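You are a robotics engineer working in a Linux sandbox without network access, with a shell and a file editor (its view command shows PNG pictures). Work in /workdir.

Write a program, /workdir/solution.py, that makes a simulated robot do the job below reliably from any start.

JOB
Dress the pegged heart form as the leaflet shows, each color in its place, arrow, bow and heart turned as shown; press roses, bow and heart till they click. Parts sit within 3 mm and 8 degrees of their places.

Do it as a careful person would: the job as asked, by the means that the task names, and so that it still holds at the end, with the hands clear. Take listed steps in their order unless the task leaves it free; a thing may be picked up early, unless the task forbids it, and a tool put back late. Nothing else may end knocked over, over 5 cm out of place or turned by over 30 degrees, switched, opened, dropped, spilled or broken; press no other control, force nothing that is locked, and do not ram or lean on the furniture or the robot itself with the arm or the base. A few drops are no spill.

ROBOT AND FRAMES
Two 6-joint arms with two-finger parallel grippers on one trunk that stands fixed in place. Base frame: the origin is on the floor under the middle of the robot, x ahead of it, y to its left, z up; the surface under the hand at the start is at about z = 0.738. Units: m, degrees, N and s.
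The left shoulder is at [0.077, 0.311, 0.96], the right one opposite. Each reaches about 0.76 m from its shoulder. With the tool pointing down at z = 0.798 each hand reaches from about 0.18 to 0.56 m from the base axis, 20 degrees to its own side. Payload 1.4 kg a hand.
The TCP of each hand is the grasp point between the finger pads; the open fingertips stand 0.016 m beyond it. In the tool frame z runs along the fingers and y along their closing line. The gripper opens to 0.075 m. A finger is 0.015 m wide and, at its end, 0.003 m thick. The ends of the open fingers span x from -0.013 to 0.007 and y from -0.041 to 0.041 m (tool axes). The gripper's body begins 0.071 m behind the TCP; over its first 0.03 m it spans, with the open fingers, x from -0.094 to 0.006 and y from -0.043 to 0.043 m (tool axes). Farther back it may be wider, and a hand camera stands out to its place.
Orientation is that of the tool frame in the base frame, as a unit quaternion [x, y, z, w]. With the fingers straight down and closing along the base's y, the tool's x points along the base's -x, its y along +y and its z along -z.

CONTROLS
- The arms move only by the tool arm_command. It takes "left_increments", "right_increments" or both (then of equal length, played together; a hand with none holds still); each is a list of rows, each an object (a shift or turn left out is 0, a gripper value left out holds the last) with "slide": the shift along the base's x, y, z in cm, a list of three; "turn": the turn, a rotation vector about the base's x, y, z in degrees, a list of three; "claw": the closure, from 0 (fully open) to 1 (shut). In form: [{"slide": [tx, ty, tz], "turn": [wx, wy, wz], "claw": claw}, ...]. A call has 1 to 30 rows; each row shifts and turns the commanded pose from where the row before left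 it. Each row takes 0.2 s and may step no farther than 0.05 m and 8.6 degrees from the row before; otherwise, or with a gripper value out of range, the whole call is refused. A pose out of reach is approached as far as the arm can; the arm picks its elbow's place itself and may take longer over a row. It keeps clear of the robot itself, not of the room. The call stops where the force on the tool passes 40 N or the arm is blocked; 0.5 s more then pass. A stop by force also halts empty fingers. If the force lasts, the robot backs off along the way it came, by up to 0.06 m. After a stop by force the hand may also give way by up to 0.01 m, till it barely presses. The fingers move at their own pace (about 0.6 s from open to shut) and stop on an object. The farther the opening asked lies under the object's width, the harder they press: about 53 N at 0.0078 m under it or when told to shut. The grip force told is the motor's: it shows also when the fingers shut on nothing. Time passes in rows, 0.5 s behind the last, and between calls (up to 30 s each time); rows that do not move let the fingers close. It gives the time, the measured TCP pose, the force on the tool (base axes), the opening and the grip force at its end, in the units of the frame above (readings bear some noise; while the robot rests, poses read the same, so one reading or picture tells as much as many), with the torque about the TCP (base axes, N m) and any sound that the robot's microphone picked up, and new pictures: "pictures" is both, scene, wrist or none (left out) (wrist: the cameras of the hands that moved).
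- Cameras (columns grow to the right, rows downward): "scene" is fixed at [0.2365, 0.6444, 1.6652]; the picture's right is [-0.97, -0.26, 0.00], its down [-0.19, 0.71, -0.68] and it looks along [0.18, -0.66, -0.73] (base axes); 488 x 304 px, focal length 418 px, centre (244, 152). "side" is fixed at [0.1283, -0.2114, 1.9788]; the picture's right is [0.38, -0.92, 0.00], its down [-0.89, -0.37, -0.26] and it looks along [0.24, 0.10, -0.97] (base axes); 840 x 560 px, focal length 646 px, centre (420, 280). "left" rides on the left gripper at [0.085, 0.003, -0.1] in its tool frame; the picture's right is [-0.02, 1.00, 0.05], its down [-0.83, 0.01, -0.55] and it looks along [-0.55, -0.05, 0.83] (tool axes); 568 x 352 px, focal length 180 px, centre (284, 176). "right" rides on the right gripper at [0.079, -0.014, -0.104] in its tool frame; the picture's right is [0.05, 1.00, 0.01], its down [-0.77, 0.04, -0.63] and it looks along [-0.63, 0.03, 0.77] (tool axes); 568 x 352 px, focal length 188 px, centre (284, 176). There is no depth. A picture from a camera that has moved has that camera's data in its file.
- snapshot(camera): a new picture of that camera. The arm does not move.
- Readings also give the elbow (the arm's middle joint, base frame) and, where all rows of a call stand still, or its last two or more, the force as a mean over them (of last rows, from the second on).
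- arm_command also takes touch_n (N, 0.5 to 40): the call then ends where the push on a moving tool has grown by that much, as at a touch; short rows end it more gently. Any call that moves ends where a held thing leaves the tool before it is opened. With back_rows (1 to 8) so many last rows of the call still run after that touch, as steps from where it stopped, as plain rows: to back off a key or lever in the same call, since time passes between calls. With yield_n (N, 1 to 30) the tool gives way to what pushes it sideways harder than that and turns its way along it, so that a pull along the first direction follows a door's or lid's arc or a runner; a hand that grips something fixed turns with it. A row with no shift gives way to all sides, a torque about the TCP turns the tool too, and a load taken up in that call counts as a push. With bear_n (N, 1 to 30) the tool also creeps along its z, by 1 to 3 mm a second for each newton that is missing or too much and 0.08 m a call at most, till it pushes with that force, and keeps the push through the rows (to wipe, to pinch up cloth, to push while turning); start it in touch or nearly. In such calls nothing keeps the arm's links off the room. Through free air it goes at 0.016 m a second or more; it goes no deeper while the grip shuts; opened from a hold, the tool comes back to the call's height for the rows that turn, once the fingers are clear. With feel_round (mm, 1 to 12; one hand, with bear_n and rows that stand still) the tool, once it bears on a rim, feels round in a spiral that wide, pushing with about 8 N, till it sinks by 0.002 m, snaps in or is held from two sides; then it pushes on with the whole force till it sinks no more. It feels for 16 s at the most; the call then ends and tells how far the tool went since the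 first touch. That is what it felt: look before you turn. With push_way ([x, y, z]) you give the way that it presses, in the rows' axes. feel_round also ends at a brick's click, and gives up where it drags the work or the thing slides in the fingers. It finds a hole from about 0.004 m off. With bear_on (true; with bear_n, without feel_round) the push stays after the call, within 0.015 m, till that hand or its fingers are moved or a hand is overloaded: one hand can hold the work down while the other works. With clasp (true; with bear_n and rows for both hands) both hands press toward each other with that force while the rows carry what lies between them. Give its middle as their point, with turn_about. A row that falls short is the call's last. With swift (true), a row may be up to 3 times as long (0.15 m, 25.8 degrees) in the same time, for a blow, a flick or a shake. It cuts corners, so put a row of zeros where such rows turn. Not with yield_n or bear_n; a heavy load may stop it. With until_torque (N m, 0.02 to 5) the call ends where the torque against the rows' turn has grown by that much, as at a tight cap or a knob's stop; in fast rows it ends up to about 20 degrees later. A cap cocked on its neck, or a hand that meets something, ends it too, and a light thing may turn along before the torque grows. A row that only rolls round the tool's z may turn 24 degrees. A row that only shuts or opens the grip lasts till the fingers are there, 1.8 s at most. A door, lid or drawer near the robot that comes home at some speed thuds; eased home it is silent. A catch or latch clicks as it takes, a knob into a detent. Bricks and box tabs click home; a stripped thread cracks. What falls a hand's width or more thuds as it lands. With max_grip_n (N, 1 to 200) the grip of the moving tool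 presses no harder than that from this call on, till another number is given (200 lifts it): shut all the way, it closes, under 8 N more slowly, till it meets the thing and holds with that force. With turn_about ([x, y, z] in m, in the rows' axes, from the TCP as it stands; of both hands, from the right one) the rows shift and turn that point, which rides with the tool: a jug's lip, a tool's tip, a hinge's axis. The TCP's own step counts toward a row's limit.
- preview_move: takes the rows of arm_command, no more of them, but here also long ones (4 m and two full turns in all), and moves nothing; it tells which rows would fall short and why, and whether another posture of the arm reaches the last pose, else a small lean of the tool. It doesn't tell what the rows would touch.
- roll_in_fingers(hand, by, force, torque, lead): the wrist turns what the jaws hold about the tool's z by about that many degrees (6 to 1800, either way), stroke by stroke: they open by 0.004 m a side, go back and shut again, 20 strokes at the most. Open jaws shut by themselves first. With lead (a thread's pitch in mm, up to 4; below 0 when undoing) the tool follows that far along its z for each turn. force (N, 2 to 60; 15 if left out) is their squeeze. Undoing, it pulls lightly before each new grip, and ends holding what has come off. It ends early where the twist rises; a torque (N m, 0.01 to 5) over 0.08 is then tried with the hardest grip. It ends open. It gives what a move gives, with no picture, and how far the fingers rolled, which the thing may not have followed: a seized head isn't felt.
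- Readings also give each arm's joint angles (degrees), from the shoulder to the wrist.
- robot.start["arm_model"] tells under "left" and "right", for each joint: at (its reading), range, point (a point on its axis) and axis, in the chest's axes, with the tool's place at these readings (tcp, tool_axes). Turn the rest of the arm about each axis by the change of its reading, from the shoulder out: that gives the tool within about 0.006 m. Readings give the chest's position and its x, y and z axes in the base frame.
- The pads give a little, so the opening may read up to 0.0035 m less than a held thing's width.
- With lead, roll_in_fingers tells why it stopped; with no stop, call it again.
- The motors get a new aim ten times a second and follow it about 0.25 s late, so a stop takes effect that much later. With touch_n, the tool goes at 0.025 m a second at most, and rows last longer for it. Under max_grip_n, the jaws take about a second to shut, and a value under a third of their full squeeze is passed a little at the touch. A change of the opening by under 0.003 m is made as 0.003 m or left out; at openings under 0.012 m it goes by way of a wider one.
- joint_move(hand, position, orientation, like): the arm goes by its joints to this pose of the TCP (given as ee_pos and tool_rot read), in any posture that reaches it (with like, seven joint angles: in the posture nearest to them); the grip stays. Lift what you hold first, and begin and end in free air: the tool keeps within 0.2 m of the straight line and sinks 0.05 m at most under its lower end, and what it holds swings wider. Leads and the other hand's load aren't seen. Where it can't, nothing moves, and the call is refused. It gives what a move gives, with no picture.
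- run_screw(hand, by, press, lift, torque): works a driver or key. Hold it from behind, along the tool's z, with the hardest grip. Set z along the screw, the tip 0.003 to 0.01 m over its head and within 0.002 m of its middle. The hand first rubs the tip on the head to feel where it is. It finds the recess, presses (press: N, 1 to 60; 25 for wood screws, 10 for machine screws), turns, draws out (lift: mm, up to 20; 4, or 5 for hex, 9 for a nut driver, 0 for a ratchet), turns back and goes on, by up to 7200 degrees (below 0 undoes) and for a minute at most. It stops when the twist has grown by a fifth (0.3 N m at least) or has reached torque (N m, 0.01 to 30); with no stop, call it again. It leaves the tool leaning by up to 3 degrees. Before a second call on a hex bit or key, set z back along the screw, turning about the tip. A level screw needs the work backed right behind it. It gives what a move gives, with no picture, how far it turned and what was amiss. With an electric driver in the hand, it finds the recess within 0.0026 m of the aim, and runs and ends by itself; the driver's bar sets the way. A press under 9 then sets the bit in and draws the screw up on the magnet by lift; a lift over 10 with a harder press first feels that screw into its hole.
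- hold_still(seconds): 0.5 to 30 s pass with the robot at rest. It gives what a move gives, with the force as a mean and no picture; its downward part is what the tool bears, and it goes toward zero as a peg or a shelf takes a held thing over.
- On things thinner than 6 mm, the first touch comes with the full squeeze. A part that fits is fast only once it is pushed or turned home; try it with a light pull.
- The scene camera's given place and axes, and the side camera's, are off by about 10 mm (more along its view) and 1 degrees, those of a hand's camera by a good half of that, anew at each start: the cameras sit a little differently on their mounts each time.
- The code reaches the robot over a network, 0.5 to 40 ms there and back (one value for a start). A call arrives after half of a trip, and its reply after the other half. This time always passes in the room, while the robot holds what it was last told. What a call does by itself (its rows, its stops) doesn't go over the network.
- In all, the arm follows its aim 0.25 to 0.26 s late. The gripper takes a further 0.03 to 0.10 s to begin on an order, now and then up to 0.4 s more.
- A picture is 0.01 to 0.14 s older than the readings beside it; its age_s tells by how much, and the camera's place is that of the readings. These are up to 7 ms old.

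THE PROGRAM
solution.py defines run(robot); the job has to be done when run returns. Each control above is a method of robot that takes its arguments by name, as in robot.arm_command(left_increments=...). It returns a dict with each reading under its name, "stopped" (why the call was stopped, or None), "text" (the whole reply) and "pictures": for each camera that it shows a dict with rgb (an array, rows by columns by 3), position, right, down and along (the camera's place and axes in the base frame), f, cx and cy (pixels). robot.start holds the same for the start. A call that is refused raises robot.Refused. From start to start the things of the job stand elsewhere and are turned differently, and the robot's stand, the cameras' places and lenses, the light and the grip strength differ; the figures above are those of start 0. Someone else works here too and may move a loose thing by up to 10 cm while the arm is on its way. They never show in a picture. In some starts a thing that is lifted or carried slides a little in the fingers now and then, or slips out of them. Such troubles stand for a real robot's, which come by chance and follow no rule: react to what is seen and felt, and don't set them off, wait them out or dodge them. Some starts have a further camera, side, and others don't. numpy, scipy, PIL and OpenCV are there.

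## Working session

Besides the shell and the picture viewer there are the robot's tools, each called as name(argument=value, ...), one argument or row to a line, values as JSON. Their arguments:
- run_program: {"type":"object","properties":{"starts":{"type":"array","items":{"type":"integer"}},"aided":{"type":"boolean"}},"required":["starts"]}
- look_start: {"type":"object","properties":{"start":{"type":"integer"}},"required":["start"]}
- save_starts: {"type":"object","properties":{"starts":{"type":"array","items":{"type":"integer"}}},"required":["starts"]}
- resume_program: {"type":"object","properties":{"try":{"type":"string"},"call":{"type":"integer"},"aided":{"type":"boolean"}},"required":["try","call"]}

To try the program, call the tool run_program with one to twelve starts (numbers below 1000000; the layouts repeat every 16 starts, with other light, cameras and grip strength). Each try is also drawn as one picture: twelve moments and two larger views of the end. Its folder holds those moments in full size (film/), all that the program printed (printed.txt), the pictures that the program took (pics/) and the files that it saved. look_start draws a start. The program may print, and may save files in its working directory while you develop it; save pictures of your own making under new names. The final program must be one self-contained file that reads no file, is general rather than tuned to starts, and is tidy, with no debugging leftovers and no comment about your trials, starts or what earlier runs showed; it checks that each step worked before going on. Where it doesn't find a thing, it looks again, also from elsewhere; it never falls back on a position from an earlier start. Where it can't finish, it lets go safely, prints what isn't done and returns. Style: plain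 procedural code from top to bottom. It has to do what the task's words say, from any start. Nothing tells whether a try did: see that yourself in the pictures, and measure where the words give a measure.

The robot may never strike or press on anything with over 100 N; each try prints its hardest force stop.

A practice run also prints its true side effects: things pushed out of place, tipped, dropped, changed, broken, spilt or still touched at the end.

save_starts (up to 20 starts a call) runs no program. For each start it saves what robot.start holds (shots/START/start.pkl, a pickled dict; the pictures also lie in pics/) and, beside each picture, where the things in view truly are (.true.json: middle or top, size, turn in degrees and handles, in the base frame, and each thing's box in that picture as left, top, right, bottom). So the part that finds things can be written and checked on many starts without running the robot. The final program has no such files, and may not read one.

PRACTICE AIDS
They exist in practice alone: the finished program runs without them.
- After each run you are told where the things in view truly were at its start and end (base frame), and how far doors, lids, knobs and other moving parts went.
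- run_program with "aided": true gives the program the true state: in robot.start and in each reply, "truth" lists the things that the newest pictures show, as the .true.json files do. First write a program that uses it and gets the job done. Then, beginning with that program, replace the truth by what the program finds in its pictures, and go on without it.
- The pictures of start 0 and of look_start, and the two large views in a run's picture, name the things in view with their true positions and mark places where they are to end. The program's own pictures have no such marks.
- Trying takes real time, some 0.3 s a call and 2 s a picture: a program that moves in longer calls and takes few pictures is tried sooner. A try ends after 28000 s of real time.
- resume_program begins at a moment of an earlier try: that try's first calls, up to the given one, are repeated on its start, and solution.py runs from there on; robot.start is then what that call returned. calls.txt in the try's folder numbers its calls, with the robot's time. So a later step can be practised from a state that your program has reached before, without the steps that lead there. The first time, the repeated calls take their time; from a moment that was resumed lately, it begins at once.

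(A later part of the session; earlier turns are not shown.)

```bash
cd /workdir && cat src/30_vision.py src/50_parts.py
```

```text
# ---------------------------------------------------------------- pictures

def project(view, points, camera=None):
    camera = view["camera"] if camera is None else camera
    local = (np.asarray(points) - camera[:3, 3]) @ camera[:3, :3]
    return local[..., :2] / np.maximum(local[..., 2:], 5 * MM) * view["f"] + view["centre"]


def rays(view, pixels):
    flat = (np.asarray(pixels, float) - view["centre"]) / view["f"]
    return np.concatenate([flat, np.ones_like(flat[..., :1])], -1) @ view["camera"][:3, :3].T


def on_level(view, pixels, height):
    """Where the rays through these pixels meet a level plane."""
    eye, ways = view["camera"][:3, 3], rays(view, pixels)
    return eye + ways * (height - eye[2]) / np.minimum(ways[..., 2:], -1e-3)


def sample(image, pixels):
    """The image's values at these pixels; zero outside it."""
    pixels = np.asarray(pixels, np.float32)
    if not pixels.size:
        return np.zeros(pixels.shape[:-1] + image.shape[2:])
    values = cv2.remap(image, pixels.reshape(len(pixels), -1, 2), None, cv2.INTER_LINEAR)
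    return values.reshape(pixels.shape[:-1] + image.shape[2:])


def cover(view, pieces, margin=0):
    """Mask of what convex pieces, given by their corners, hide in the picture."""
    mask = np.zeros(view["rgb"].shape[:2], np.uint8)
    for piece in pieces:
        if ((piece - view["camera"][:3, 3]) @ view["camera"][:3, 2]).max() > 0.02:
            corners = np.clip(project(view, piece), -2000, 2000)
            cv2.fillConvexPoly(mask, cv2.convexHull(np.int32(np.round(corners * 8))), 1, shift=3)
    return cv2.dilate(mask, np.ones((2 * margin + 1,) * 2, np.uint8)) > 0


def gripper_pieces(arm):
    """The gripper as convex pieces in the tool frame."""
    half = arm["width"] / MM / 2
    tip = np.array([[8, 0, 14], [8, 2, 14], [-8, 0, 15], [-45, 0, -31], [8, 7, -15], [8, 0, -23]])
    root = np.array([[8, 7, -15], [8, 0, -15], [8, 25, -55], [8, 25, -72], [8, 0, -72], [-45, 0, -31],
                     [-68, 0, -65], [-68, 25, -72]])
    pieces = [(piece + [0, half, 0]) * [1, side, 1] for piece in (tip, root) for side in (1, -1)]
    pieces.append(box((7, -20), (-22 - half, 38 - half), (-65, -78)))
    pieces.append(np.vstack([box((-6, -80), (-52, 52), (-71, -113)), box((-14, -80), (-32, 32), (-170,))]))
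    return [piece * [1, -arm["side"], 1] * MM for piece in pieces]


PLATE = [box((0, PLATE_FRONT), (y, y + 0.087), (-0.17, -0.09)) for y in np.arange(-5, 5) * 0.087]


def place_view(view, arm):
    """Sets the camera's pose, and the part of the picture that the gripper and the robot's plate leave free."""
    view["tool"] = true_pose(arm, view["joints"], view["slack"])
    view["camera"] = view["tool"] @ arm["mount"]
    free = ~cover(view, [carry(view["tool"], piece) for piece in view["gripper"]], 2)
    if view["camera"][0, 3] < PLATE_FRONT + 0.01 or view["tool"][2, 3] > arm["chest"][2] - 0.1:
        free &= ~cover(view, [piece + arm["chest"] for piece in PLATE], 4)
    view["free"] = np.pad(free[2:-2, 2:-2], 2).astype(np.float32)


def look(arm):
    """The hand camera's picture at the present pose."""
    if arm["picture"] is None:
        stay(arm, picture=True)
    picture, arm["picture"] = arm["picture"], None
    view = dict(rgb=picture["rgb"], f=picture["f"], centre=np.array([picture["cx"], picture["cy"]]) - 0.5,
                hand=arm["name"], joints=arm["joints"], slack=arm["slack"], width=arm["width"],
                gripper=gripper_pieces(arm), balance=arm["balance"], maps={})
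    place_view(view, arm)
    return view


BOARD_COLOUR = np.float32([110, 119, 129])
TINTS = {"green": (-0.6, 1, -0.4), "warm": (1, 0, -1), "red": (1, -0.5, -0.5), "teal": (-1, 0.6, 0.4)}


def tint(view, name):
    """Map of how strongly each pixel has a colour, whatever the brightness of the light."""
    if name not in view["maps"]:
        rgb = cv2.GaussianBlur(view["rgb"] * view["balance"], (0, 0), 0.6)
        grey = rgb.mean(2)
        if name == "dark":
            values = -np.log(grey + 40)
        elif name == "dark green":
            values = tint(view, "green") - 0.5 * grey / (cv2.GaussianBlur(grey, (0, 0), 8) + 10)
        elif name == "pale":
            values = tint(view, "red") + 0.5 * grey / (cv2.GaussianBlur(grey, (0, 0), 12) + 10)
        else:
            values = rgb @ np.float32(TINTS[name]) / (cv2.GaussianBlur(grey, (0, 0), 4) + 10)
        view["maps"][name] = values.astype(np.float32)
    return view["maps"][name]


def ramp(values, start, end):
    return np.clip((values - start) / (end - start), 0, 1)


def material(view, name, pixels=None):
    """How surely these pixels, or all, show a material, by their colour beside the board's."""
    if "materials" not in view["maps"]:
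        rgb = cv2.GaussianBlur(view["rgb"] * view["balance"] / BOARD_COLOUR, (0, 0), 0.6) + 0.05
        redness, blueness, light = np.log([rgb[..., 0] / rgb[..., 1], rgb[..., 2] / rgb[..., 1], rgb.mean(2)])
        hue, glare = redness + 0.6 * blueness, ramp((view["rgb"] + np.float32([0, 35, 35])).min(2), 245, 252)
        red, teal = ramp(redness, 0.6, 1.0), ramp(redness, -0.15, -0.35) * ramp(blueness - redness, -0.05, 0.1)
        warm = np.maximum(ramp(redness - 0.15 * blueness + 0.05 * light, 0.05, 0.1), glare)
        warm *= ramp(light, -1.1, -0.8) * ramp(hue, -0.15, -0.08) * (1 - red)
        pale = warm * np.maximum(ramp(hue, 0.11, 0.05), ramp(hue + 0.25 * light, 0.17, 0.25)).clip(0.4)
        ground = ramp(abs(redness + 0.02), 0.1, 0.06) * ramp(abs(blueness + 0.09), 0.22, 0.15) * ramp(light, -0.7, -0.4)
        shares = {
            "red": red, "scarlet": red * ramp(light - 0.5 * redness, -1.45, -1.15), "teal": teal,
            "pale": pale, "pink": warm * ramp(hue, 0.06, 0.14), "white": pale * ramp(light, 0, 0.25),
            "warm": warm, "socket": ramp(hue, -0.15, -0.25) * ramp(light, 0, -0.2) * (1 - teal),
            "ground": ground * (1 - glare), "board": ground * ramp(blueness, -0.09, -0.04) * ramp(light, 0.4, 0.3)}
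        view["maps"]["materials"] = {key: np.uint8(share * 255 + 0.5) for key, share in shares.items()}
    image = view["maps"]["materials"][name]
    return (image if pixels is None else sample(image, pixels)) / np.float32(255)


def find_edges(view, name, pixels, normals, reach):
    """Along each normal, the pixel where the map falls most steeply, and by how much it falls."""
    if not len(pixels):
        return pixels, np.zeros(0)
    offsets = np.arange(-reach - 1.5, reach + 1.6, 0.5)
    values = sample(tint(view, name), pixels[:, None] + offsets[:, None] * normals[:, None])
    falls, offsets = (values[:, :-4] + values[:, 1:-3] - values[:, 3:-1] - values[:, 4:]) / 2, offsets[2:-2]
    peaks = (falls[:, 1:-1] >= falls[:, :-2]) & (falls[:, 1:-1] >= falls[:, 2:])
    best = np.argmax(peaks * falls[:, 1:-1] * (1 - 0.4 * (offsets[1:-1] / (reach + 0.5)) ** 2), 1)
    each = np.arange(len(best))
    before, at, after = falls[each, best], falls[each, best + 1], falls[each, best + 2]
    offset = offsets[best + 1] + np.clip(0.25 * (after - before) / np.maximum(2 * at - before - after, 1e-9), -0.5, 0.5)
    return pixels + offset[:, None] * normals, at * peaks[each, best]


def picture_normals(view, points, tangents):
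    """Pixels of edge points, and there the direction to the right of the edge."""
    pixels = project(view, points)
    along = unit(project(view, points + 0.1 * MM * unit(tangents)) - pixels)
    return pixels, np.c_[-along[:, 1], along[:, 0]]


def robust_step(misses, x, spread, noise):
    """Improves x so that the misses (pixels) vanish, disregarding outliers; x is held to zero by its spread.

    Gives x and the information matrix of the misses."""
    value, slope = jacobian(misses, x)
    slope, scaled, step = slope * spread, x / spread, np.zeros(len(x))
    for width in (4 * noise, 2 * noise, noise, noise):
        weights = 1 / (width ** 2 + (value + slope @ step) ** 2)
        information = slope.T @ (weights[:, None] * slope)
        step = -np.linalg.solve(information + np.eye(len(x)), slope.T @ (weights * value) + scaled)
    return x + step * spread, information / np.outer(spread, spread)


def silhouette(view, pieces, pose, spacing=2.0):
    """Points on the visible outline of convex pieces: for each piece its map's name, the points, their normals."""
    hulls = []
    for name, corners in pieces:
        placed = carry(pose, corners)
        depth = (placed - view["camera"][:3, 3]) @ view["camera"][:3, 2]
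        if depth.min() > 0.02:
            pixels = project(view, placed)
            order = cv2.convexHull(pixels.astype(np.float32), returnPoints=False)[:, 0]
            sides = np.roll(pixels[order], -1, 0) - pixels[order]
            hulls.append(dict(name=name, corners=corners[order], pixels=pixels[order], lengths=norm(sides, axis=1),
                              normals=unit(np.c_[sides[:, 1], -sides[:, 0]]),
                              distance=norm(placed.mean(0) - view["camera"][:3, 3])))
    outlines = []
    for hull in hulls:
        ends = np.cumsum(hull["lengths"])
        along = np.arange(spacing / 2, ends[-1], max(spacing, ends[-1] / 150))
        side = np.searchsorted(ends, along)
        share = ((ends[side] - along) / hull["lengths"][side])[:, None]
        points = share * hull["corners"][side] + (1 - share) * np.roll(hull["corners"], -1, 0)[side]
        normals = hull["normals"][side]
        outside = project(view, carry(pose, points)) + 1.5 * normals
        seen = np.ones(len(points), bool)
        for other in hulls:
            if other is not hull and (other["name"] == hull["name"] or other["distance"] < hull["distance"]):
                seen &= (outside @ other["normals"].T - (other["pixels"] * other["normals"]).sum(1)).max(1) > 0
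        outlines.append((hull["name"], points[seen], normals[seen]))
    return outlines


def fit_edges(views, edges, pose, pivot, spread, reaches):
    """Lays a thing's edges on pictures, by shifting and turning it in the frame of the pivot.

    edges(view, pose) gives each kind of edge: its map's name, its points, and their normals in the picture, which are
    the shorter the less they count. Gives the pose, its information matrix, how many points fit, and of how many."""
    change, lever = np.zeros(6), inv(pivot) @ pose
    for reach in reaches:
        placed, matches, tried = pivot @ twist(change) @ lever, [], 0
        for view in views:
            for name, points, normals in edges(view, placed):
                pixels, across = project(view, carry(placed, points)), unit(normals)
                seen = sample(view["free"], pixels[:, None] + across[:, None] * [[-1], [1]]).min(1) > 0.9
                found, fall = find_edges(view, name, pixels[seen], across[seen], reach)
                matches.append((view, *np.hsplit(np.c_[points[seen], found, normals[seen]][fall > 0.06], [3, 5])))
                tried += seen.sum()
        if tried < 8:
            return pose, np.zeros((6, 6)), 0, 8

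        def misses(x):
            moved = pivot @ twist(x) @ lever
            return np.concatenate([((project(view, carry(moved, points)) - found) * normals).sum(1)
                                   for view, points, found, normals in matches])
        change, information = robust_step(misses, change, spread, max(0.4, reach / 5))
    return pivot @ twist(change) @ lever, information, (np.abs(misses(change)) < 0.75).sum(), tried


# ---------------------------------------------------------------- finding the parts

FLAT = np.array([8 * MM, 8 * MM, 0.3 * MM, 0.1 * DEG, 0.1 * DEG, 10 * DEG])
LYING = {"rose": FLAT, "heart": FLAT, "bow": FLAT, "arrow": FLAT + [0, 0, 0.5 * MM, 0, 0.3 * DEG, 0]}
LEVERS = {"rose": 0.0, "heart": 0.02, "bow": 0.02, "arrow": 0.116}    # how far out a part's heading matters


def pieces_of(world, kind):
    return [(name, corners * world["scale"] * MM) for name, corners in SHAPES[kind]]


def middle_of(world, name, pose):
    return carry(pose, np.vstack([corners for _, corners in pieces_of(world, name.split()[-1])]).mean(0))


def in_hand(view):
    """The view as seen from the tool frame."""
    return dict(view, camera=inv(view["tool"]) @ view["camera"])


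def outline_of(view, pieces, pose, kind):
    """A part's outline; that of a bloom counts for little, as its petals are uneven."""
    return [(name, points, normals * (0.15 if (kind, name) == ("rose", "pale") else 1))
            for name, points, normals in silhouette(view, pieces, pose)]


def fit_part(world, kind, pose, views, spread, reaches, pivot=None):
    """Lays a part's outline on pictures. Gives its pose, and the share of the outline that fits."""
    pieces = pieces_of(world, kind)
    pose, _, fitting, tried = fit_edges(views, lambda view, placed: outline_of(view, pieces, placed, kind), pose,
                                        pose if pivot is None else pivot, spread, reaches)
    return pose, fitting / tried


def best_fit(fits):
    return max(fits, key=lambda fit: fit[1])


def overlay(world, view, name, pose, reach):
    """Slides a part's colours over a picture. Gives the best shift (pixels), the area that agrees there less that
    which doesn't, the area in view, and the whole area."""
    eye = view["camera"][:3, 3]
    pieces = [({"dark green": 2, "dark": 3}.get(edge, 1), carry(pose, corners))
              for edge, corners in pieces_of(world, name.split()[-1])]
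    pixels = np.clip(project(view, np.vstack([corners for _, corners in pieces])), -100, 800)
    low, size = np.floor(pixels.min(0)), np.int32(np.ptp(pixels, axis=0)) + 2
    labels = np.zeros(size[::-1], np.uint8)
    for label, corners in sorted(pieces, key=lambda piece: (piece[0] == 3, -norm(piece[1].mean(0) - eye))):
        hull = cv2.convexHull(np.int32(np.round(np.clip(project(view, corners) - low, -2000, 2000) * 8)))
        cv2.fillConvexPoly(labels, hull, label, shift=3)
    way = middle_of(world, name, pose) - eye
    reach = int(np.ceil(reach * view["f"] / norm(way)))
    window = np.dstack(np.meshgrid(*(np.arange(-reach, length + reach) for length in size))) + low
    free = sample(view["free"], window)
    colour, socket, ground = (material(view, shown, window) for shown in (MATERIALS[name], "socket", "ground"))
    if name in ("pink rose", "cream rose"):    # in the shade, petals look like the form's band
        band = sample(np.float32(cover(view, [carry(world["form"], BAND * world["scale"] * MM)], 6)), window)
        colour = np.maximum(colour, material(view, "warm", window) * (1 - 0.55 * band))
    gains = sum(cv2.matchTemplate(agreement * free, np.float32(labels == label), cv2.TM_CCORR)
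                for label, agreement in ((1, 2 * colour - 1 - socket), (2, 3 * socket - ground), (3, 6 - 16 * colour)))
    areas = np.array([gains.max(), free[reach:-reach, reach:-reach][labels > 0].sum(), (labels > 0).sum()])
    shift = np.argwhere(gains >= areas[0] - 0.02 * areas[1]).mean(0)[::-1] - reach
    return shift, *(areas * (way @ view["camera"][:3, 2]) ** 3 / norm(way) / view["f"] ** 2)


def fit_colours(world, name, pose, views, reach, ways=np.diag([0.05, 0.05, 0])):
    """Shifts a part along three ways, each as long as it is likely, till its colours lie on the pictures.

    Gives its pose, how well they agree (from -1 to 1), and the mean area by which they do."""
    middle, matches = middle_of(world, name, pose), []
    for view in views:
        shift, gain, seen, whole = overlay(world, view, name, pose, reach)
        if seen > 0.2 * whole > 0:
            matches.append((view, project(view, middle) + shift, gain, seen))
    if not matches:
        return pose, -1.0, 0.0

    def misses(x):
        return np.concatenate([(project(view, middle + x @ ways) - pixel) * max(gain / seen, 0.1)
                               for view, pixel, gain, seen in matches])
    change = robust_step(misses, np.zeros(3), np.ones(3), 1.0)[0]
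    gain, seen = np.mean([match[2:] for match in matches], 0)
    return frame(pose[:3, 3] + change @ ways, pose[:3, :3]), gain / seen, gain


def lacks_socket(world, views, pose):
    """Whether pictures from the side show no socket under a bloom, so that the rose can't be lying so."""
    socket, bloom = (carry(pose, corners) for _, corners in pieces_of(world, "rose"))
    views = [view for view in views if abs(unit(view["camera"][:3, 3] - pose[:3, 3]) @ pose[:3, 2]) < 0.66]
    due = sum((view["free"] * cover(view, [socket]) * ~cover(view, [bloom, bloom - 4 * MM * pose[:3, 2]])).sum()
              for view in views)
    shown = sum((view["free"] * cover(view, [socket], 3) * material(view, "socket")).sum() for view in views)
    return shown < 0.1 * due - 10


def hidden_by(world, view, parts, margin=2):
    """The view with these parts masked out."""
    pieces = [carry(part["pose"], corners) for part in parts for _, corners in pieces_of(world, part["kind"])]
    return dict(view, free=view["free"] * ~cover(view, pieces, margin))


def ends_of(world, part, pose):
    return carry(pose, np.array([[-1, 0, 0], [1, 0, 0]]) * LEVERS[part["kind"]] * world["scale"])


def unhidden(world, view, part):
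    """The view without the parts that stand in front of this one, or that look like it."""
    def distance(each):
        return norm(each["pose"][:2, 3] - view["camera"][:2, 3])
    return hidden_by(world, view, [each for each in world["parts"] if each is not part and each["kind"] != "arrow" and (
        distance(each) < distance(part) or MATERIALS[each["name"]] == MATERIALS[part["name"]])], 1)


def fit_work(world, view, pose, pivot):
    """Lays the form, with its bare pegs and the parts that are on it, on a picture."""
    mounted, size = [part for part in world["parts"] if "place" in part], world["scale"] * MM
    pieces = [("dark green", layers(circle(PEG_RADIUS - 0.1, peg, 10), 0, 8.2) * size) for peg in PEGS]
    pieces += [("bloom" if (part["kind"], name) == ("rose", "pale") else name, carry(part["place"], corners))
               for part in mounted for name, corners in pieces_of(world, part["kind"])]

    def edges(view, placed):
        free = np.float32(~cover(view, [carry(placed, corners) for _, corners in pieces], 3))
        outlines = [outline for outline in silhouette(view, pieces, placed, 3.0) if outline[0] != "bloom"]
        for name, points, normals in form_outline(view, placed, world["scale"]):
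            seen = sample(free, project(view, carry(placed, points))[:, None])[:, 0] > 0.9
            outlines.append((name, points[seen], normals[seen]))
        return outlines
    view = hidden_by(world, view, [part for part in world["parts"] if "place" not in part], 4)
    pose, _, fitting, tried = fit_edges([view], edges, pose, pivot, np.repeat([4 * MM, 0.7 * DEG], 3), (7, 4, 2, 1.5))
    return pose, fitting / max(tried, 50)
```

```bash
cd /workdir && cat src/55_find.py; cat q72.py q80.py ed.py build.py
```

```text
# ---------------------------------------------------------------- searching the table

CELL, CORNER, CELLS = 2.5 * MM, np.array([-0.05, -1.05]), (420, 760)


def top_view(views, names, height):
    """Maps of materials on a level plane, blended from all pictures; steep and near ones count most."""
    sums = np.zeros((len(names) + 1, *CELLS[::-1]), np.float32)
    for view in views:
        size = view["free"].shape[::-1]
        lens = np.array([[view["f"], 0, view["centre"][0]], [0, view["f"], view["centre"][1]], [0, 0, 1]])
        warp = lens @ inv(view["camera"])[:3] @ [[CELL, 0, CORNER[0]], [0, CELL, CORNER[1]], [0, 0, height], [0, 0, 1]]
        steep = -unit(rays(view, np.dstack(np.meshgrid(*np.linspace(0, size, 30).T))))[..., 2]
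        worth = (steep - 0.3).clip(0) ** 2 / (view["camera"][2, 3] - height)
        weight = view["free"] * cv2.resize(np.float32(worth), size)
        sums += [cv2.warpPerspective(image, warp, CELLS, flags=cv2.INTER_LINEAR | cv2.WARP_INVERSE_MAP)
                 for image in [weight] + [weight * material(view, name) for name in names]]
    return sums[1:] / (sums[0] + 0.01)


def footprint(outlines, corner=CORNER, cells=CELLS, margin=0.0):
    """Mask of convex outlines, seen from above."""
    mask = np.ones(cells[::-1], np.uint8)
    for outline in outlines:
        cv2.fillConvexPoly(mask, cv2.convexHull(np.int32(np.round((outline[:, :2] - corner) / CELL * 8))), 0, shift=3)
    return cv2.distanceTransform(mask, cv2.DIST_L2, 3) <= margin / CELL


def match_outline(image, outlines, yaws, gap, rim):
    """For each cell, how much more the image shows inside a shape than in a rim round it, and at which yaw."""
    half = int((norm(np.vstack(outlines)[:, :2], axis=1).max() + gap + rim) / CELL) + 1
    scores, turns = np.full(image.shape, -1.0, np.float32), np.zeros(image.shape)
    for yaw in yaws:
        inside, near, far = (footprint([outline @ spin(2, yaw).T for outline in outlines], -half * CELL,
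                                       (2 * half + 1,) * 2, margin) for margin in (0, gap, gap + rim))
        score = cv2.filter2D(image, -1, np.float32(inside / inside.sum() - (far ^ near) / (far ^ near).sum()))
        turns[score > scores] = yaw
        scores = np.maximum(score, scores)
    return scores, turns


def peaks(scores, turns, count, apart):
    """The best matches that lie apart from each other: score and pose on the floor."""
    for _ in range(count):
        _, score, _, cell = cv2.minMaxLoc(scores)
        yield score, frame([*(CORNER + np.array(cell) * CELL), 0], spin(2, turns[cell[::-1]]))
        cv2.circle(scores, cell, int(apart / CELL), -1, -1)


def form_footprint(world, margin):
    return footprint([carry(world["form"], BAND * world["scale"] * MM)], margin=margin)


def region_round_form(world, image):
    """The convex outline of the area that a map shows round the form."""
    area, form = cv2.morphologyEx(np.uint8(image > 0.5), cv2.MORPH_OPEN, np.ones((5, 5))), form_footprint(world, 0)
    labels = cv2.connectedComponents(cv2.dilate(area | form, np.ones((15, 15))))[1]
    cells = np.argwhere(area * (labels == labels[form][0]))[:, ::-1]
    return cv2.convexHull(np.float32(cells * CELL + CORNER))[:, 0]


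def map_room(world, views):
    """Finds the outlines of board and table, and the leaflet, which leans back behind the form."""
    board, ground = top_view(views, ["board"], world["board"])[0], top_view(views, ["ground"], world["table"])[0]
    world["board outline"] = cv2.boxPoints(cv2.minAreaRect(region_round_form(world, board)))
    world["table outline"] = region_round_form(world, ground)
    foot, yaws = box((-LEAFLET_WIDTH / 2, LEAFLET_WIDTH / 2), (0, 0.03), (0,)), np.arange(-40, 41, 2) * DEG
    scores, turns = match_outline(np.where(form_footprint(world, 0.015), 0, 1 - ground), [foot],
                                  heading(world["form"]) + yaws, 0, 0.02)
    scores *= footprint([carry(world["form"], box((-0.3, 0.3), (0.1, 0.4), (0,)))])
    world["leaflet"] = raised(next(peaks(scores, turns, 1, 0))[1], world["table"])
    middle = world["leaflet"] @ frame([0, 0, 0], spin(0, -LEAFLET_LEAN)) @ frame([0, 0.09, LEAFLET_HEIGHT / 2])
    world["furniture"] = [block(middle, [LEAFLET_WIDTH / 2 + 0.015, 0.1, LEAFLET_HEIGHT / 2])]


def ground_height(world, point):
    probe = np.r_[point[:2], world["board"] + MM, 0][None]
    if gaps_to(blocks_of("form", world["form"], world["scale"]), probe).min() < 0:
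        return world["form"][2, 3]
    return world["board" if depth_in(world["board outline"], point) > 0 else "table"]


def resting(world, kind, point, rotation):
    """The pose of a part that touches the ground, with its middle, or a rose with its bloom, over a point."""
    if kind == "arrow":
        return arrow_at_rest(world, frame(point, spin(2, heading(rotation))))
    lowest = min((corners @ rotation[2]).min() for _, corners in pieces_of(world, kind))
    foot = point - rotation[:, 2] * MIDDLES[kind] * world["scale"] * MM
    return frame([*foot[:2], ground_height(world, point) - lowest], rotation)


def arrow_at_rest(world, pose):
    """Sinks the arrow till its middle is lowest; across the board's edge it comes to lie aslant."""
    outline = np.vstack([corners for _, corners in pieces_of(world, "arrow")[:-2]]) * [1, 1, 0]
    heights = [ground_height(world, point) for point in carry(pose, outline)]
    slope_x, slope_y, height = linprog(UP, -(outline + UP), np.negative(heights), bounds=(None, None)).x
    return frame([*pose[:2, 3], height], pose[:3, :3] @ rotation_of([slope_y, -slope_x, 0]))


def best_views(views, point, count):
    """The nearest pictures that show a point freely."""
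    def distance(view):
        return norm(view["camera"][:3, 3] - point)
    around = layers(circle(0.02, count=6), 0) + point
    views = [view for view in views if sample(view["free"], project(view, around)[:, None]).mean() > 0.8]
    views.sort(key=distance)
    return [view for view in views[:count] if distance(view) < distance(views[0]) + 0.22]


def settle_rose(world, name, point, views):
    """Tells from pictures how the rose near a point lies: upright, on its bloom, or on its side."""
    def tried(point, yaw, tilt, reach):
        pose = resting(world, "rose", point, spin(2, yaw * DEG) @ spin(1, tilt * DEG))
        pose, _, gain = fit_colours(world, name, pose, views, reach)
        score = gain / (0.8 * BLOOM_WIDTH * size) ** 2 - ROSE_TILTS[tilt]
        score -= 0.3 * (tilt == 0 and lacks_socket(world, views, pose))
        return dict(score=score, yaw=yaw, tilt=tilt, pose=pose, point=carry(pose, UP * BLOOM_HEIGHT * size))

    def best(ways):
        return max(ways, key=lambda way: way["score"])
    size = world["scale"] * MM
    rough = [best(tried(point, yaw, tilt, 0.015) for yaw in (range(0, 360, 45) if tilt % 180 else [0]))
             for tilt in ROSE_TILTS]
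    fine = [best(tried(way["point"], way["yaw"] + turn, way["tilt"], 0.003)
                 for turn in (range(-24, 25, 8) if way["tilt"] % 180 else [0]))
            for way in rough if way["score"] > best(rough)["score"] - 0.15]
    note("rose", [(w["tilt"], round(w["score"], 2)) for w in rough + fine])  #D
    return best(fine)["pose"]


def candidates(world, views, name, count):
    """Poses at which the pictures show one of so many loose parts that look like this one, the surest first."""
    kind, size = name.split()[-1], world["scale"] * MM
    views = [hidden_by(world, view, world["parts"], 1) for view in views]
    if kind == "rose":
        images = [top_view(views, [MATERIALS[name], "socket"], world["board"] + height * size) for height in (6, 22)]
        images = [np.maximum(bloom, socket * ramp(cv2.blur(bloom, (15, 15)), 0.15, 0.35)) for bloom, socket in images]
        scores, turns = np.max([match_outline(image, [layers(circle(18), 0) * size], [0], 0.008, 0.01)
                                for image in images], 0)
    else:
        shown, step = {"arrow": ("white", 2), "bow": ("teal", 10), "heart": ("scarlet", 10)}[kind]
        scores, turns = match_outline(top_view(views, [shown], world["board"] + 9 * size)[0],
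                                      [corners for _, corners in pieces_of(world, kind)],
                                      np.arange(0, 180 if kind == "arrow" else 360, step) * DEG, 0.003, 0.01)
    taken = [carry(part["pose"], corners) for part in world["parts"] for _, corners in pieces_of(world, part["kind"])]
    taken.append(carry(world["leaflet"], box((-LEAFLET_WIDTH / 2, LEAFLET_WIDTH / 2), (0.005, 0.5), (0,))))
    scores *= (footprint([world["table outline"]], margin=0.01) & footprint([world["board outline"]], margin=0.3)
               & ~footprint(taken, margin=0.005))
    found = [dict(kind=kind, pose=resting(world, kind, pose[:3, 3], pose[:3, :3]))
             for score, pose in peaks(scores, turns, 12 if kind == "rose" else 3, 0.034) if score > 0.25]
    for guess in found:
        pose = guess["pose"]
        seen = best_views(views, middle_of(world, name, pose), 6)
        if kind == "rose":
            rivals = [other for other in found[:count] if other is not guess]
            seen = [hidden_by(world, view, rivals, 0) for view in seen]
            pose = settle_rose(world, name, pose[:3, 3], seen)
        else:
            starts = [pose @ frame([0, 0, 0], spin(2, turn * DEG))
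                      for turn in range(0, 360, 180 if kind == "arrow" else 30)]
            pose, _ = best_fit(fit_part(world, kind, start, seen, LYING[kind], (6, 4, 2, 1.5)) for start in starts)
            pose = resting(world, kind, pose[:3, 3], spin(2, heading(pose)))
        agreement = fit_colours(world, name, pose, seen, 0.003)[1]
        note("found", name, pose[:3, 3] * 100, round(heading(pose) / DEG), round(lean(pose) / DEG), agreement)  #D
        others, core = part_blocks(world, world["parts"]), np.r_[middle_of(world, name, pose), 5 * MM][None]
        if agreement > 0.1 and not (kind == "rose" and others and gaps_to(others, core).min() < 0):
            yield pose


def pinkness(world, views, pose):
    """The share of a pale bloom that is pink."""
    bloom = carry(pose, pieces_of(world, "rose")[1][1])
    masks = [(view, cover(view, [bloom]) * view["free"])
             for view in best_views(views, middle_of(world, "rose", pose), 5)]
    return np.median([(material(view, "pink") * mask).sum() / (1 + (material(view, "pale") * mask).sum())
                      for view, mask in masks])


def loose_parts(world):
    return [part for part in world["parts"] if "place" not in part]


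def forget(world, parts):
    world["parts"] = [part for part in world["parts"] if not any(part is each for each in parts)]


def lacking(world, name):
    return sum(step[0] == name for step in STEPS) - sum(part["name"] == name for part in world["parts"])


def find_parts(world, views):
    """Finds the parts whose whereabouts are not known."""
    for names in (["arrow"], ["bow"], ["heart"], ["red rose"], ["cream rose", "pink rose"]):
        poses = candidates(world, views, names[0], sum(lacking(world, name) for name in names))
        while any(lacking(world, name) for name in names) and (pose := next(poses, None)) is not None:
            name = names[int(len(names) > 1 and pinkness(world, views, pose) > 0.3)]
            len(names) > 1 and note("pinkness", pinkness(world, views, pose))  #D
            if lacking(world, name):
                world["parts"].append({"name": name, "kind": name.split()[-1], "pose": pose, "seen close": False})


def look_again(world, parts, *views):
    """Searches for these parts anew, in given pictures and in new ones from close by where the first of them was."""
    point = middle_of(world, parts[0]["name"], parts[0]["pose"])
    near = nearest_arm(world, point)
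    views = [*views, *study(world, near, point, 0.02, 4), *study(world, other_arm(world, near), point, 0.02, 2)]
    forget(world, parts)
    known = len(world["parts"])
    find_parts(world, views)
    for part in world["parts"][known:]:
        part["seen close"] = norm(part["pose"][:3, 3] - point) < 0.06


def find_form_again(world, views):
    """Corrects the form's pose, in case that it was moved."""
    size = world["scale"] * MM
    leaves = [layers(circle(1) * [14, 7] @ spin(2, slant * DEG)[:2, :2].T + [x, y], 0) * size for x, y, slant in LEAVES]
    scores, turns = match_outline(top_view(views, ["socket"], world["form"][2, 3])[0], leaves,
                                  heading(world["form"]) + np.arange(-45, 46, 1.5) * DEG, 0.003, 0.006)
    scores *= footprint([world["form"][None, :3, 3]], margin=0.15)
    score, pose = next(peaks(scores, turns, 1, 0))
    change = between(world["form"], pose)
    note("form again", score, show(change))  #D
    if score > 0.15 and (norm(change[:2]) > 5 * MM or abs(change[5]) > 2 * DEG):
        move_form(world, pose)


def move_form(world, pose):
    """Notes that the form, with all that is on it, has slid over the board to a pose."""
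    world["form"] = nudged(world["form"], between(world["form"], pose) * [1, 1, 0, 0, 0, 1])
    for part in world["parts"]:
        if "place" in part:
            part["pose"] = world["form"] @ part["place"]


def arrow_on_form(world, view, part, goal):
    """The pose of the arrow over its place; at either end it may lie on the peg's top."""
    view, spread = unhidden(world, view, part), np.array([0.3 * MM, 3 * MM, 4 * MM, 0.5 * DEG, 2 * DEG, 1.5 * DEG])
    starts = [goal @ frame(UP * (head + tail) / 2 * MM, spin(1, (tail - head) / norm(ARROW_RUN)))
              for head, tail in itertools.product((0, PEG_TOP), repeat=2)]
    return best_fit(fit_part(world, "arrow", start, [view], spread, (5, 3, 2, 1.5)) for start in starts)[0]


def arrow_miss(world, view, part):
    """How far the picture shows the worse end of the mounted arrow from its seat."""
    parts = [dict(kind="arrow", pose=part["pose"]) if each is part else each for each in world["parts"]]
    goal = fit_work(dict(world, parts=parts), view, world["form"], part["pose"])[0] @ part["place"]
    pose = arrow_on_form(world, view, part, goal)
    return norm(ends_of(world, part, pose) - ends_of(world, part, goal), axis=1).max()


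def is_astray(world, views, part):
    """Whether the pictures show that a mounted part is not in its place, or the arrow not down on both its pegs."""
    arrow, middle = part["kind"] == "arrow", middle_of(world, part["name"], part["pose"])
    views = best_views(views, middle, 4) or views * (arrow and len(views) == 1)
    misses = [arrow_miss(world, view, part) if arrow else 0 for view in views]
    _, agreement, area = fit_colours(world, part["name"], part["pose"], views, 0.006)
    note("mounted", part["name"], len(views), np.array(misses) / MM, agreement)  #D
    return area != 0 and (agreement < -0.1 or np.percentile(misses, 25) > 5 * MM)


def take_stock(world):
    """Looks over the whole table and finds the form and all loose parts anew."""
    views = survey(world)
    find_form_again(world, views)
    forget(world, loose_parts(world))
    forget(world, [part for part in world["parts"] if is_astray(world, views, part)])
    find_parts(world, views)
from rp import *
import lib
ds={}
for p in sorted(glob.glob('/workdir/runs/029_start*')+glob.glob('/workdir/runs/03[01]_start*')): ds[int(p.split('start')[1])%16]=p
for L in map(int,sys.argv[1:]):
    p=ds[L];ws=sorted(int(f.split('/w')[-1][:-4]) for f in glob.glob(p+'/w*.pkl'));w=pickle.load(open(f'{p}/w{ws[0]}.pkl','rb'));s=f'{L}:';t0=time.time()
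    for a in w['arms'].values(): a.setdefault('field',np.arctan(176/185))
    sl=form_slide(w)
    if sl: s+=f" slide{sl[0]['name'][0]}{np.round(show(between(w['form'],sl[2]@w['form']))[[0,1,5]])} {time.time()-t0:.0f}s";w['form']=sl[2]@w['form']
    for step in STEPS:
        for n in range(4):
            target=w['form']@place_of(w,step[1]);parts=[q for q in loose_parts(w) if q['name']==step[0]]
            m=min(filter(None,(direct_move(w,q,q['pose'],target) for q in parts)),key=lambda m:m['cost'],default=None)
            r=None
            if m is None: r=relay_move(w,parts[0],target)
            elif m['cost']>6 and (e:=relay_move(w,m['part'],target)) and e['cost']+2<m['cost']: r=e
            if r: r['part']['pose']=r['rest'];s+=f" >{r['cost']:.0f}";continue
            if m is None: s+=' NONE';break
            m['part'].update(step=step,place=place_of(w,step[1]),pose=target);s+=f" {step[0][0]}{m['cost']:.1f}";break
    print(s,f'{time.time()-t0:.0f}s',flush=True)
from rp import *
import lib
ds={}
for p in sorted(glob.glob('/workdir/runs/029_start*')+glob.glob('/workdir/runs/03[012]_start*')): ds[int(p.split('start')[1])%16]=p
def load(L):
    p=ds[L];ws=sorted(int(f.split('/w')[-1][:-4]) for f in glob.glob(p+'/w*.pkl'));w=pickle.load(open(f'{p}/w{ws[0]}.pkl','rb'))
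    for a in w['arms'].values(): a.setdefault('field',np.arctan(176/185))
    return w
def each(world,steps=STEPS):
    out=[]
    for name,spot in steps:
        kind,target=name.split()[-1],world['form']@place_of(world,spot)
        out.append(min([(cost+handicap(world,arm,kind,inv(tool)@target),round(slant_of(inv(tool)@target)/DEG)) for arm in world['arms'].values() for cost,tool,_ in holds(world,arm,dict(kind=kind),target)],default=(100,0)))
    return out
if __name__=='__main__':
  for L in map(int,sys.argv[1:]):
    w=load(L);t0=time.time();e=each(w)
    print(L,w['form'][:2,3],round(heading(w['form'])/DEG),' '.join(f'{c:.1f}' for c,_ in e),'bowtilt',e[12][1],f'{time.time()-t0:.0f}s',flush=True)
import glob
def F(f): return glob.glob(f'/workdir/src/{f}*')[0] if f[0].isdigit() else '/workdir/'+f
def sub(f,a,b,new):
    f=F(f);s=open(f).read();i=s.index(a);j=s.index(b,i+1) if b else len(s);open(f,'w').write(s[:i]+new+s[j:])
def rep(f,a,b):
    f=F(f);s=open(f).read();assert s.count(a)==1,(f,a,s.count(a));open(f,'w').write(s.replace(a,b))
import glob,sys
def source(extra=(),debug=True):
    s='\n\n'.join(open(f).read().strip('\n')+'\n' for f in sorted(glob.glob('/workdir/src/*.py'))+list(extra))
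    return s if debug else ''.join(l for l in s.splitlines(True) if not l.rstrip().endswith('#D'))
if __name__=='__main__':
    open('/workdir/lib.py','w').write(source()+'\nLOG=[]\ndef note(*a): LOG.append([round(float(x),2) if isinstance(x,(float,np.floating)) else x for x in a])\ndef shot(*a,**k): pass\n')
    if sys.argv[1:]!=['lib']: open('/workdir/solution.py','w').write(source(sys.argv[1:],bool(sys.argv[1:])).rstrip()+'\n')
```

```bash
cd /workdir && cat sm.py | head -50; cat dev.py | head -80; ls runs | tail -50 | tr '\n' ' '
```

```text
import sys,re
# per-move summary
for d in sys.argv[1:]:
    out=[];cur=None
    for l in open(f'/workdir/runs/{d}/log.txt'):
        m=re.match(r'\[(\d+) (\d+)\] (.*)',l)
        if not m: continue
        n,t,x=m.groups()
        if x.startswith('====='):
            w=x.split();out.append(f"\n{n}:"*0+f" |{n} "+(w[1][0] if w[1] not in('relay','slide') else w[1]+' '+w[2][0])+('' if w[1]=='slide' else re.search(r' ([LR]) ',x).group(1)+x[x.rindex('='):])+' ')
        elif x.startswith('dab'): out.append('.')
        elif x.startswith('pressed'): out.append('p'+x.split()[1]+('!' if x.endswith('True') else ''))
        elif x.startswith('felt'): out.append('F'+('!' if x.endswith('1') else ''))
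        elif x.startswith('GONE'): out.append('GONE')
        elif x.startswith('drawn'): out.append('D')
        elif x.startswith('MISHAP'): out.append(' <'+x[7:50]+'>')
        elif x.startswith('mounted arrow 1'): out.append('m'+x.split('[')[1].split(']')[0])
        elif 'out of reach' in x: out.append('o')
        elif 'stopped in row' in x and 'force' in x: out.append('S')
    print(d,re.sub(r'\.{6,}',lambda m:f'.x{len(m.group())}',''.join(out))[:1500])

# ---- development only
import pickle as _pk, time as _time
np.set_printoptions(precision=2,suppress=True,linewidth=200)
class Rec:
    def __init__(s,robot):
        s.r=robot;s.start=robot.start;s.Refused=robot.Refused;s.f=open('calls.pkl','wb');s.last=robot.start;s.n=0;s.t=robot.start.get('t',0);s.put('start',{},robot.start)
    def put(s,name,k,r):
        r=dict(r);r['pictures']={a:dict(b,rgb=cv2.imencode('.png',b['rgb'],[cv2.IMWRITE_PNG_COMPRESSION,1])[1]) for a,b in r.get('pictures',{}).items()}
        _pk.dump((name,k,r),s.f);s.f.flush()
    def __getattr__(s,name):
        def f(**k):
            if _time.time()-_T0>_LIMIT[0] or s.n>1000: raise TimeoutError('watchdog')
            try: r=getattr(s.r,name)(**k)
            except s.Refused as e:
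                s.put(name,k,{'refused':str(e)});note('REFUSED',name,str(e)[:200]);raise
            s.n+=1;s.put(name,k,r);s.last=r;s.t=r.get('t',s.t)
            x=[l for l in r['text'].split('\n') if not l.startswith(('t:','left_','right_','chest','left joints','right joints','stops so far'))]
            if name!='preview_move' and (x or r['stopped']): note('  reply:',[l[:150] for l in x] or r['stopped'])
            return r
        return f
_T0=_time.time();_LIMIT=[9000]
_log=open('log.txt','w');_R=[None]
def note(*a):
    print(f'[{_R[0].n} {_R[0].t:.0f}]' if _R[0] else '',*[round(float(x),4) if isinstance(x,(float,np.floating)) else x for x in a],file=_log,flush=True)
def wrap_robot(robot):
    _R[0]=Rec(robot);return _R[0]
def things(name): return [t for t in _R[0].last.get('truth',[]) if t['name'].endswith(name)]
def tool_at(p,yaw,tilt): return frame(p,spin(2,yaw*DEG)@spin(1,-tilt*DEG)@DOWN)
def save_world(world):
    w=dict(world,arms={k:dict(a,robot=None,picture=None) for k,a in world['arms'].items()},mishaps=None)
    _pk.dump(w,open(f'w{_R[0].n}.pkl','wb'))
def load_world(robot,path):
    w=_pk.load(open(path,'rb'));w['mishaps']=(RuntimeError,robot.Refused);w.setdefault('doubts',0);w.setdefault('chance',np.random.default_rng(1))
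    for a in w['arms'].values(): a['robot']=robot;take_readings(a,robot.start);a['picture']=None;a.setdefault('failures',[]);a.setdefault('plan',None)
    for p in w['parts']: p.setdefault('seen close',False)
    return w
def describe(m):
    a=m['arm'];T=m['part']['pose']@m['hold'];m=dict(m,grip=grip_on(m['part']['kind'],T,m['part']['pose']));U=m['goal']@inv(m['grip'])
    return f"{m['part']['name']} {m['part']['pose'][:2,3]*100} {a['name'][0].upper()} tilt{np.degrees(np.arcsin(-T[2,0])):.0f}>{np.degrees(np.arcsin(-U[2,0])):.0f} roll{readings_for(a,T)[5]/DEG:.0f}>{readings_for(a,U)[5]/DEG:.0f}"+(f" w{m['width']/MM:.0f} x{inv(m['grip'])[0,3]/MM:.0f} bank{np.degrees(np.arcsin(T[2,1])):.0f}" if m['part']['kind']!='rose' else '')+f" ={m['cost']:.1f}"
def truth_parts(world,T=None):
    T=T or _R[0].last['truth'];f=[t for t in T if 'form' in t['name']]
    if f and 'G' not in world: f=f[0];world['G']=world['form']@inv(frame([*f['centre'][:2],f['foot_top_z'][0]+.02*world['scale']],spin(2,f['yaw']*DEG)))
    o=[];s=world['scale']*MM
    for t in T:
        k=t['name'].split()[-1]
        if k in SHAPES:
            off,dy={'rose':((0,0),0),'heart':((0,0),-24.3),'bow':((-4,12.5),0),'arrow':((1,0),0)}[k]
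            o.append(dict(kind=k,pose=world['G']@frame(t['centre'],spin(2,t['yaw']*DEG)@spin(0,t['tilt']*DEG))@frame([off[0]*s,off[1]*s,-t['size'][2]/2],spin(2,dy*DEG))))
    return o
_shots=[0]
def shot(world,view,items,tag='',half=None):
    P=[project(view,carry(T,p)) for k,T in items for _,p,_ in silhouette(view,pieces_of(world,k) if k!='peg' else [('x',layers(circle(2.5),0,9)*MM)],T)]
    uv=np.vstack(P) if P else view['centre'][None];c=(uv.min(0)+uv.max(0))/2;h=half or np.abs(uv-c).max()*1.2+6
    im=cv2.warpAffine(view['rgb'],np.array([[h/150,0,c[0]-h],[0,h/150,c[1]-h]]),(300,300),flags=cv2.INTER_CUBIC|cv2.WARP_INVERSE_MAP)
    for u in (uv-c+h)*150/h: cv2.circle(im,(int(u[0]+.5),int(u[1]+.5)),0,(255,255,0))
    im=im[::-1,::-1,::-1].copy();cv2.putText(im,f'{_R[0].n if _R[0] else ""} {tag}',(3,14),0,.45,(255,255,0));cv2.imwrite(f's{_shots[0]:03d}.png',im);_shots[0]+=1
def show(c): return np.asarray(c)*np.repeat([1e3,1/DEG],3)
def true_tilt(world,part):
    T=things(part['kind'])
    if not T: return ''
    t=min(T,key=lambda t:norm(t['centre']-part['pose'][:3,3]));return f"true tilt {t['tilt']} yaw {t['yaw']} mine {lean(part['pose'])/DEG:.1f}"
def start_truth(i):
    import json,glob
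    o=[]
    for f in glob.glob(f'/workdir/shots/{i}/pics/*.true.json'):
        for t in json.load(open(f))['things']:
            t.pop('box',None)
            if t not in o:o.append(t)
    return o
029_start164 029_start165 029_start167 029_start168 030_start321 030_start323 030_start324 030_start326 030_start328 030_start329 030_start330 030_start331 030_start332 030_start333 030_start334 030_start335 031_start1601 031_start1603 031_start1606 031_start1607 031_start1608 031_start1610 031_start1611 031_start1612 031_start1613 031_start1614 031_start1615 031_start334 032_start1603 032_start1606 032_start1608 032_start1610 032_start2000 032_start2002 032_start2004 032_start2005 032_start2009 032_start2011 032_start324 032_start334 033_start1606 033_start1610 033_start2003 033_start2006 033_start2010 033_start2011 033_start2012 033_start2013 033_start2022 033_start2027 
```

```bash
cd /workdir && cat > q84.py <<'E'
import glob,re
for d in sorted(glob.glob('runs/029*')+glob.glob('runs/03*'),key=lambda d:int(d.split('start')[1])%16):
    L=open(d+'/log.txt').read().split('\n');cur=None
    for l in L:
        if '=====' in l:
            if cur: print(cur)
            cur=(d[5:]+f" L{int(d.split('start')[1])%16} "+re.sub(r'\[.*?\] ','',l.split('=====')[1])+' ') if '===== arrow' in l else None
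        elif cur:
            if '] felt' in l: cur+='F'
            if 'MISHAP' in l: cur+=' <'+l.split('MISHAP')[1][:30]+'>'
            if 'GONE' in l: cur+='GONE'
            if 'mounted arrow 1' in l: cur+=' m'+l.split('[')[2].split(']')[0]
E
python3 q84.py
```

```text
029_start160 L0  arrow R tilt5>5 roll-6>-89 w16 x-43 bank0 =0.7 F m2.37
032_start2000 L0  arrow R tilt2>5 roll-4>-92 w16 x-63 bank6 =1.1 F m6.67
032_start2000 L0  arrow R tilt2>-0 roll-88>-87 w16 x-43 bank-0 =1.5 F m1.18
031_start1601 L1  arrow R tilt5>5 roll58>-76 w17 x-47 bank0 =0.7 F m1.96
030_start321 L1  arrow R tilt5>5 roll58>-76 w17 x-47 bank0 =0.7 F m1.75
029_start162 L2  arrow R tilt5>5 roll50>111 w16 x45 bank0 =2.1 F m2.76
032_start2002 L2  arrow R tilt5>5 roll50>111 w16 x45 bank0 =2.1 F m1.26
030_start323 L3  arrow R tilt-2>0 roll17>-97 w17 x-46 bank7 =1.2 F m1.92
033_start2003 L3  arrow R tilt-7>-5 roll17>-94 w17 x-46 bank7 =1.1 F m2.95
032_start1603 L3  arrow R tilt-7>-5 roll16>-94 w17 x-46 bank7 =1.1 FFFF m15.87
032_start1603 L3  arrow L tilt12>10 roll-9>-8 w17 x-46 bank0 =0.2 F m2.71
029_start164 L4  arrow R tilt-5>-5 roll33>84 w15 x23 bank0 =1.1 FFFFFFF < the arrow does not go home>
029_start164 L4  arrow R tilt5>5 roll37>92 w15 x42 bank0 =2.4 F m0.34
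032_start2004 L4  arrow R tilt-5>-5 roll34>87 w15 x42 bank0 =1.1 F m1.13
030_start324 L4  arrow R tilt-5>-5 roll34>87 w15 x42 bank0 =1.1 F m0.82
032_start324 L4  arrow R tilt-0>-0 roll36>90 w15 x42 bank0 =1.1 FF m2.35
029_start165 L5  arrow R tilt15>15 roll61>104 w16 x44 bank0 =2.3 F m1.52
032_start2005 L5  arrow R tilt15>15 roll59>104 w16 x44 bank0 =2.3 F m2.51
030_start326 L6  arrow R tilt22>20 roll71>-86 w17 x-48 bank-9 =9.3 F m2.56
033_start2022 L6  arrow R tilt18>15 roll72>-106 w17 x-69 bank-9 =9.8 F m1.2
032_start1606 L6  arrow R tilt22>20 roll71>-85 w17 x-48 bank-9 =9.0 F m0.83
032_start1606 L6  arrow R tilt5>5 roll-79>-81 w17 x-48 bank0 =0.8 FFF m9.63
032_start1606 L6  arrow R tilt7>5 roll-81>-80 w17 x-48 bank-0 =0.8 FFF m11.37
032_start1606 L6  arrow R tilt7>5 roll-81>-80 w17 x-48 bank-0 =0.8 FFFF m9.72
032_start1606 L6  arrow R tilt7>5 roll-82>-81 w17 x-48 bank-0 =0.8 FFF m10.11
032_start1606 L6  arrow R tilt7>5 roll-82>-81 w17 x-48 bank-0 =0.8 FF m10.75
032_start1606 L6  arrow R tilt7>5 roll-82>-81 w17 x-48 bank-0 =0.8 FFF m1.23
031_start1606 L6  arrow R tilt22>20 roll71>-86 w17 x-48 bank-9 =8.9 F m0.23
033_start2006 L6  arrow R tilt22>20 roll71>-105 w17 x-48 bank-9 =9.6 FFF m1.18
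033_start1606 L6  arrow R tilt22>20 roll71>-104 w17 x-48 bank-9 =9.6 F m0.82
029_start167 L7  arrow R tilt5>5 roll32>-67 w17 x-46 bank0 =0.6 FF m2.11
031_start1607 L7  arrow R tilt5>5 roll32>-67 w17 x-46 bank0 =0.6 F m2.33
029_start168 L8  arrow R tilt20>20 roll47>-67 w17 x-66 bank0 =1.8 F m3.01
032_start1608 L8  arrow R tilt20>20 roll46>-66 w17 x-66 bank0 =1.9 F m2.03
030_start328 L8  arrow R tilt20>20 roll47>-66 w17 x-66 bank0 =1.9 F m2.85
031_start1608 L8  arrow R tilt20>20 roll47>-65 w17 x-66 bank0 =1.9 F m1.85
030_start329 L9  arrow R tilt8>10 roll33>-69 w16 x-44 bank3 =1.1 F m1.31
032_start2009 L9  arrow R tilt8>10 roll33>-69 w16 x-44 bank3 =1.1 GONE
032_start2009 L9  arrow R tilt15>15 roll34>-72 w16 x-44 bank0 =2.8 F m1.32
033_start2010 L10  arrow R tilt-20>-20 roll38>113 w16 x43 bank0 =4.0 FFFFFF m13.59
033_start2010 L10  arrow R tilt1>-0 roll-61>-59 w16 x-43 bank0 =0.7 GONE < no way to take the arrow>
033_start2010 L10  arrow R tilt-0>-0 roll-59>-59 w16 x-43 bank0 =0.7 FF m2.11
033_start1610 L10  arrow R tilt-15>-15 roll40>114 w16 x43 bank0 =3.0  < the arrow sits askew in the f>
033_start1610 L10  arrow R tilt-15>-15 roll39>114 w16 x43 bank0 =4.9  < the arrow sits askew in the f>
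033_start1610 L10  arrow R tilt-15>-15 roll39>114 w16 x43 bank0 =6.9 
033_start1610 L10  arrow R tilt-0>0 roll80>-60 w16 x-43 bank0 =0.7 FF m0.94
030_start330 L10  arrow R tilt-15>-15 roll37>110 w16 x24 bank0 =3.0 GONE
030_start330 L10  arrow R tilt-15>-15 roll37>110 w16 x24 bank0 =3.0 F m3.21
031_start1610 L10  arrow R tilt-5>-5 roll43>110 w16 x43 bank0 =1.9 FFF m7.07
031_start1610 L10  arrow R tilt-1>-0 roll-66>-67 w16 x-43 bank-0 =0.5 F m0.77
033_start2027 L11  arrow R tilt0>-0 roll33>113 w16 x45 bank0 =2.5 F m7.62
033_start2027 L11  arrow R tilt3>5 roll-68>-69 w16 x-45 bank-0 =0.4 F m1.05
033_start2011 L11  arrow R tilt13>15 roll9>113 w16 x45 bank4 =6.0 F m2.26
031_start1611 L11  arrow R tilt18>20 roll9>114 w16 x45 bank4 =3.7 F m1.26
032_start2011 L11  arrow R tilt18>20 roll8>114 w16 x45 bank4 =3.7 F m2.15
030_start331 L11  arrow R tilt5>5 roll8>112 w16 x45 bank-0 =2.1 F m1.85
031_start1612 L12  arrow R tilt-0>-0 roll46>-68 w16 x-43 bank0 =0.6 FF m3.22
030_start332 L12  arrow R tilt-0>-0 roll47>-67 w16 x-43 bank0 =0.6 FF m5.6
030_start332 L12  arrow R tilt1>0 roll-68>-67 w16 x-43 bank-0 =0.6 F m2.12
033_start2012 L12  arrow R tilt-0>-0 roll46>-68 w16 x-43 bank0 =0.6 F m9.75
033_start2012 L12  arrow R tilt3>0 roll-69>-68 w16 x-43 bank0 =0.6 F m2.74
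033_start2013 L13  arrow R tilt-0>-0 roll61>-90 w16 x-43 bank0 =2.7 F m3.12
031_start1613 L13  arrow R tilt-0>-0 roll62>-88 w16 x-43 bank0 =2.6 F m1.02
030_start333 L13  arrow R tilt-0>-0 roll61>-89 w16 x-43 bank0 =2.6 F m2.91
031_start1614 L14  arrow R tilt-0>-0 roll21>-91 w16 x-43 bank0 =0.8 F m2.01
032_start334 L14  arrow R tilt-0>-0 roll21>-92 w16 x-43 bank0 =0.8 F m1.54
031_start1615 L15  arrow R tilt-10>-10 roll-30>113 w16 x45 bank0 =2.8 F m2.44
030_start335 L15  arrow R tilt-10>-10 roll-29>113 w16 x45 bank0 =4.8 FF m2.39
```

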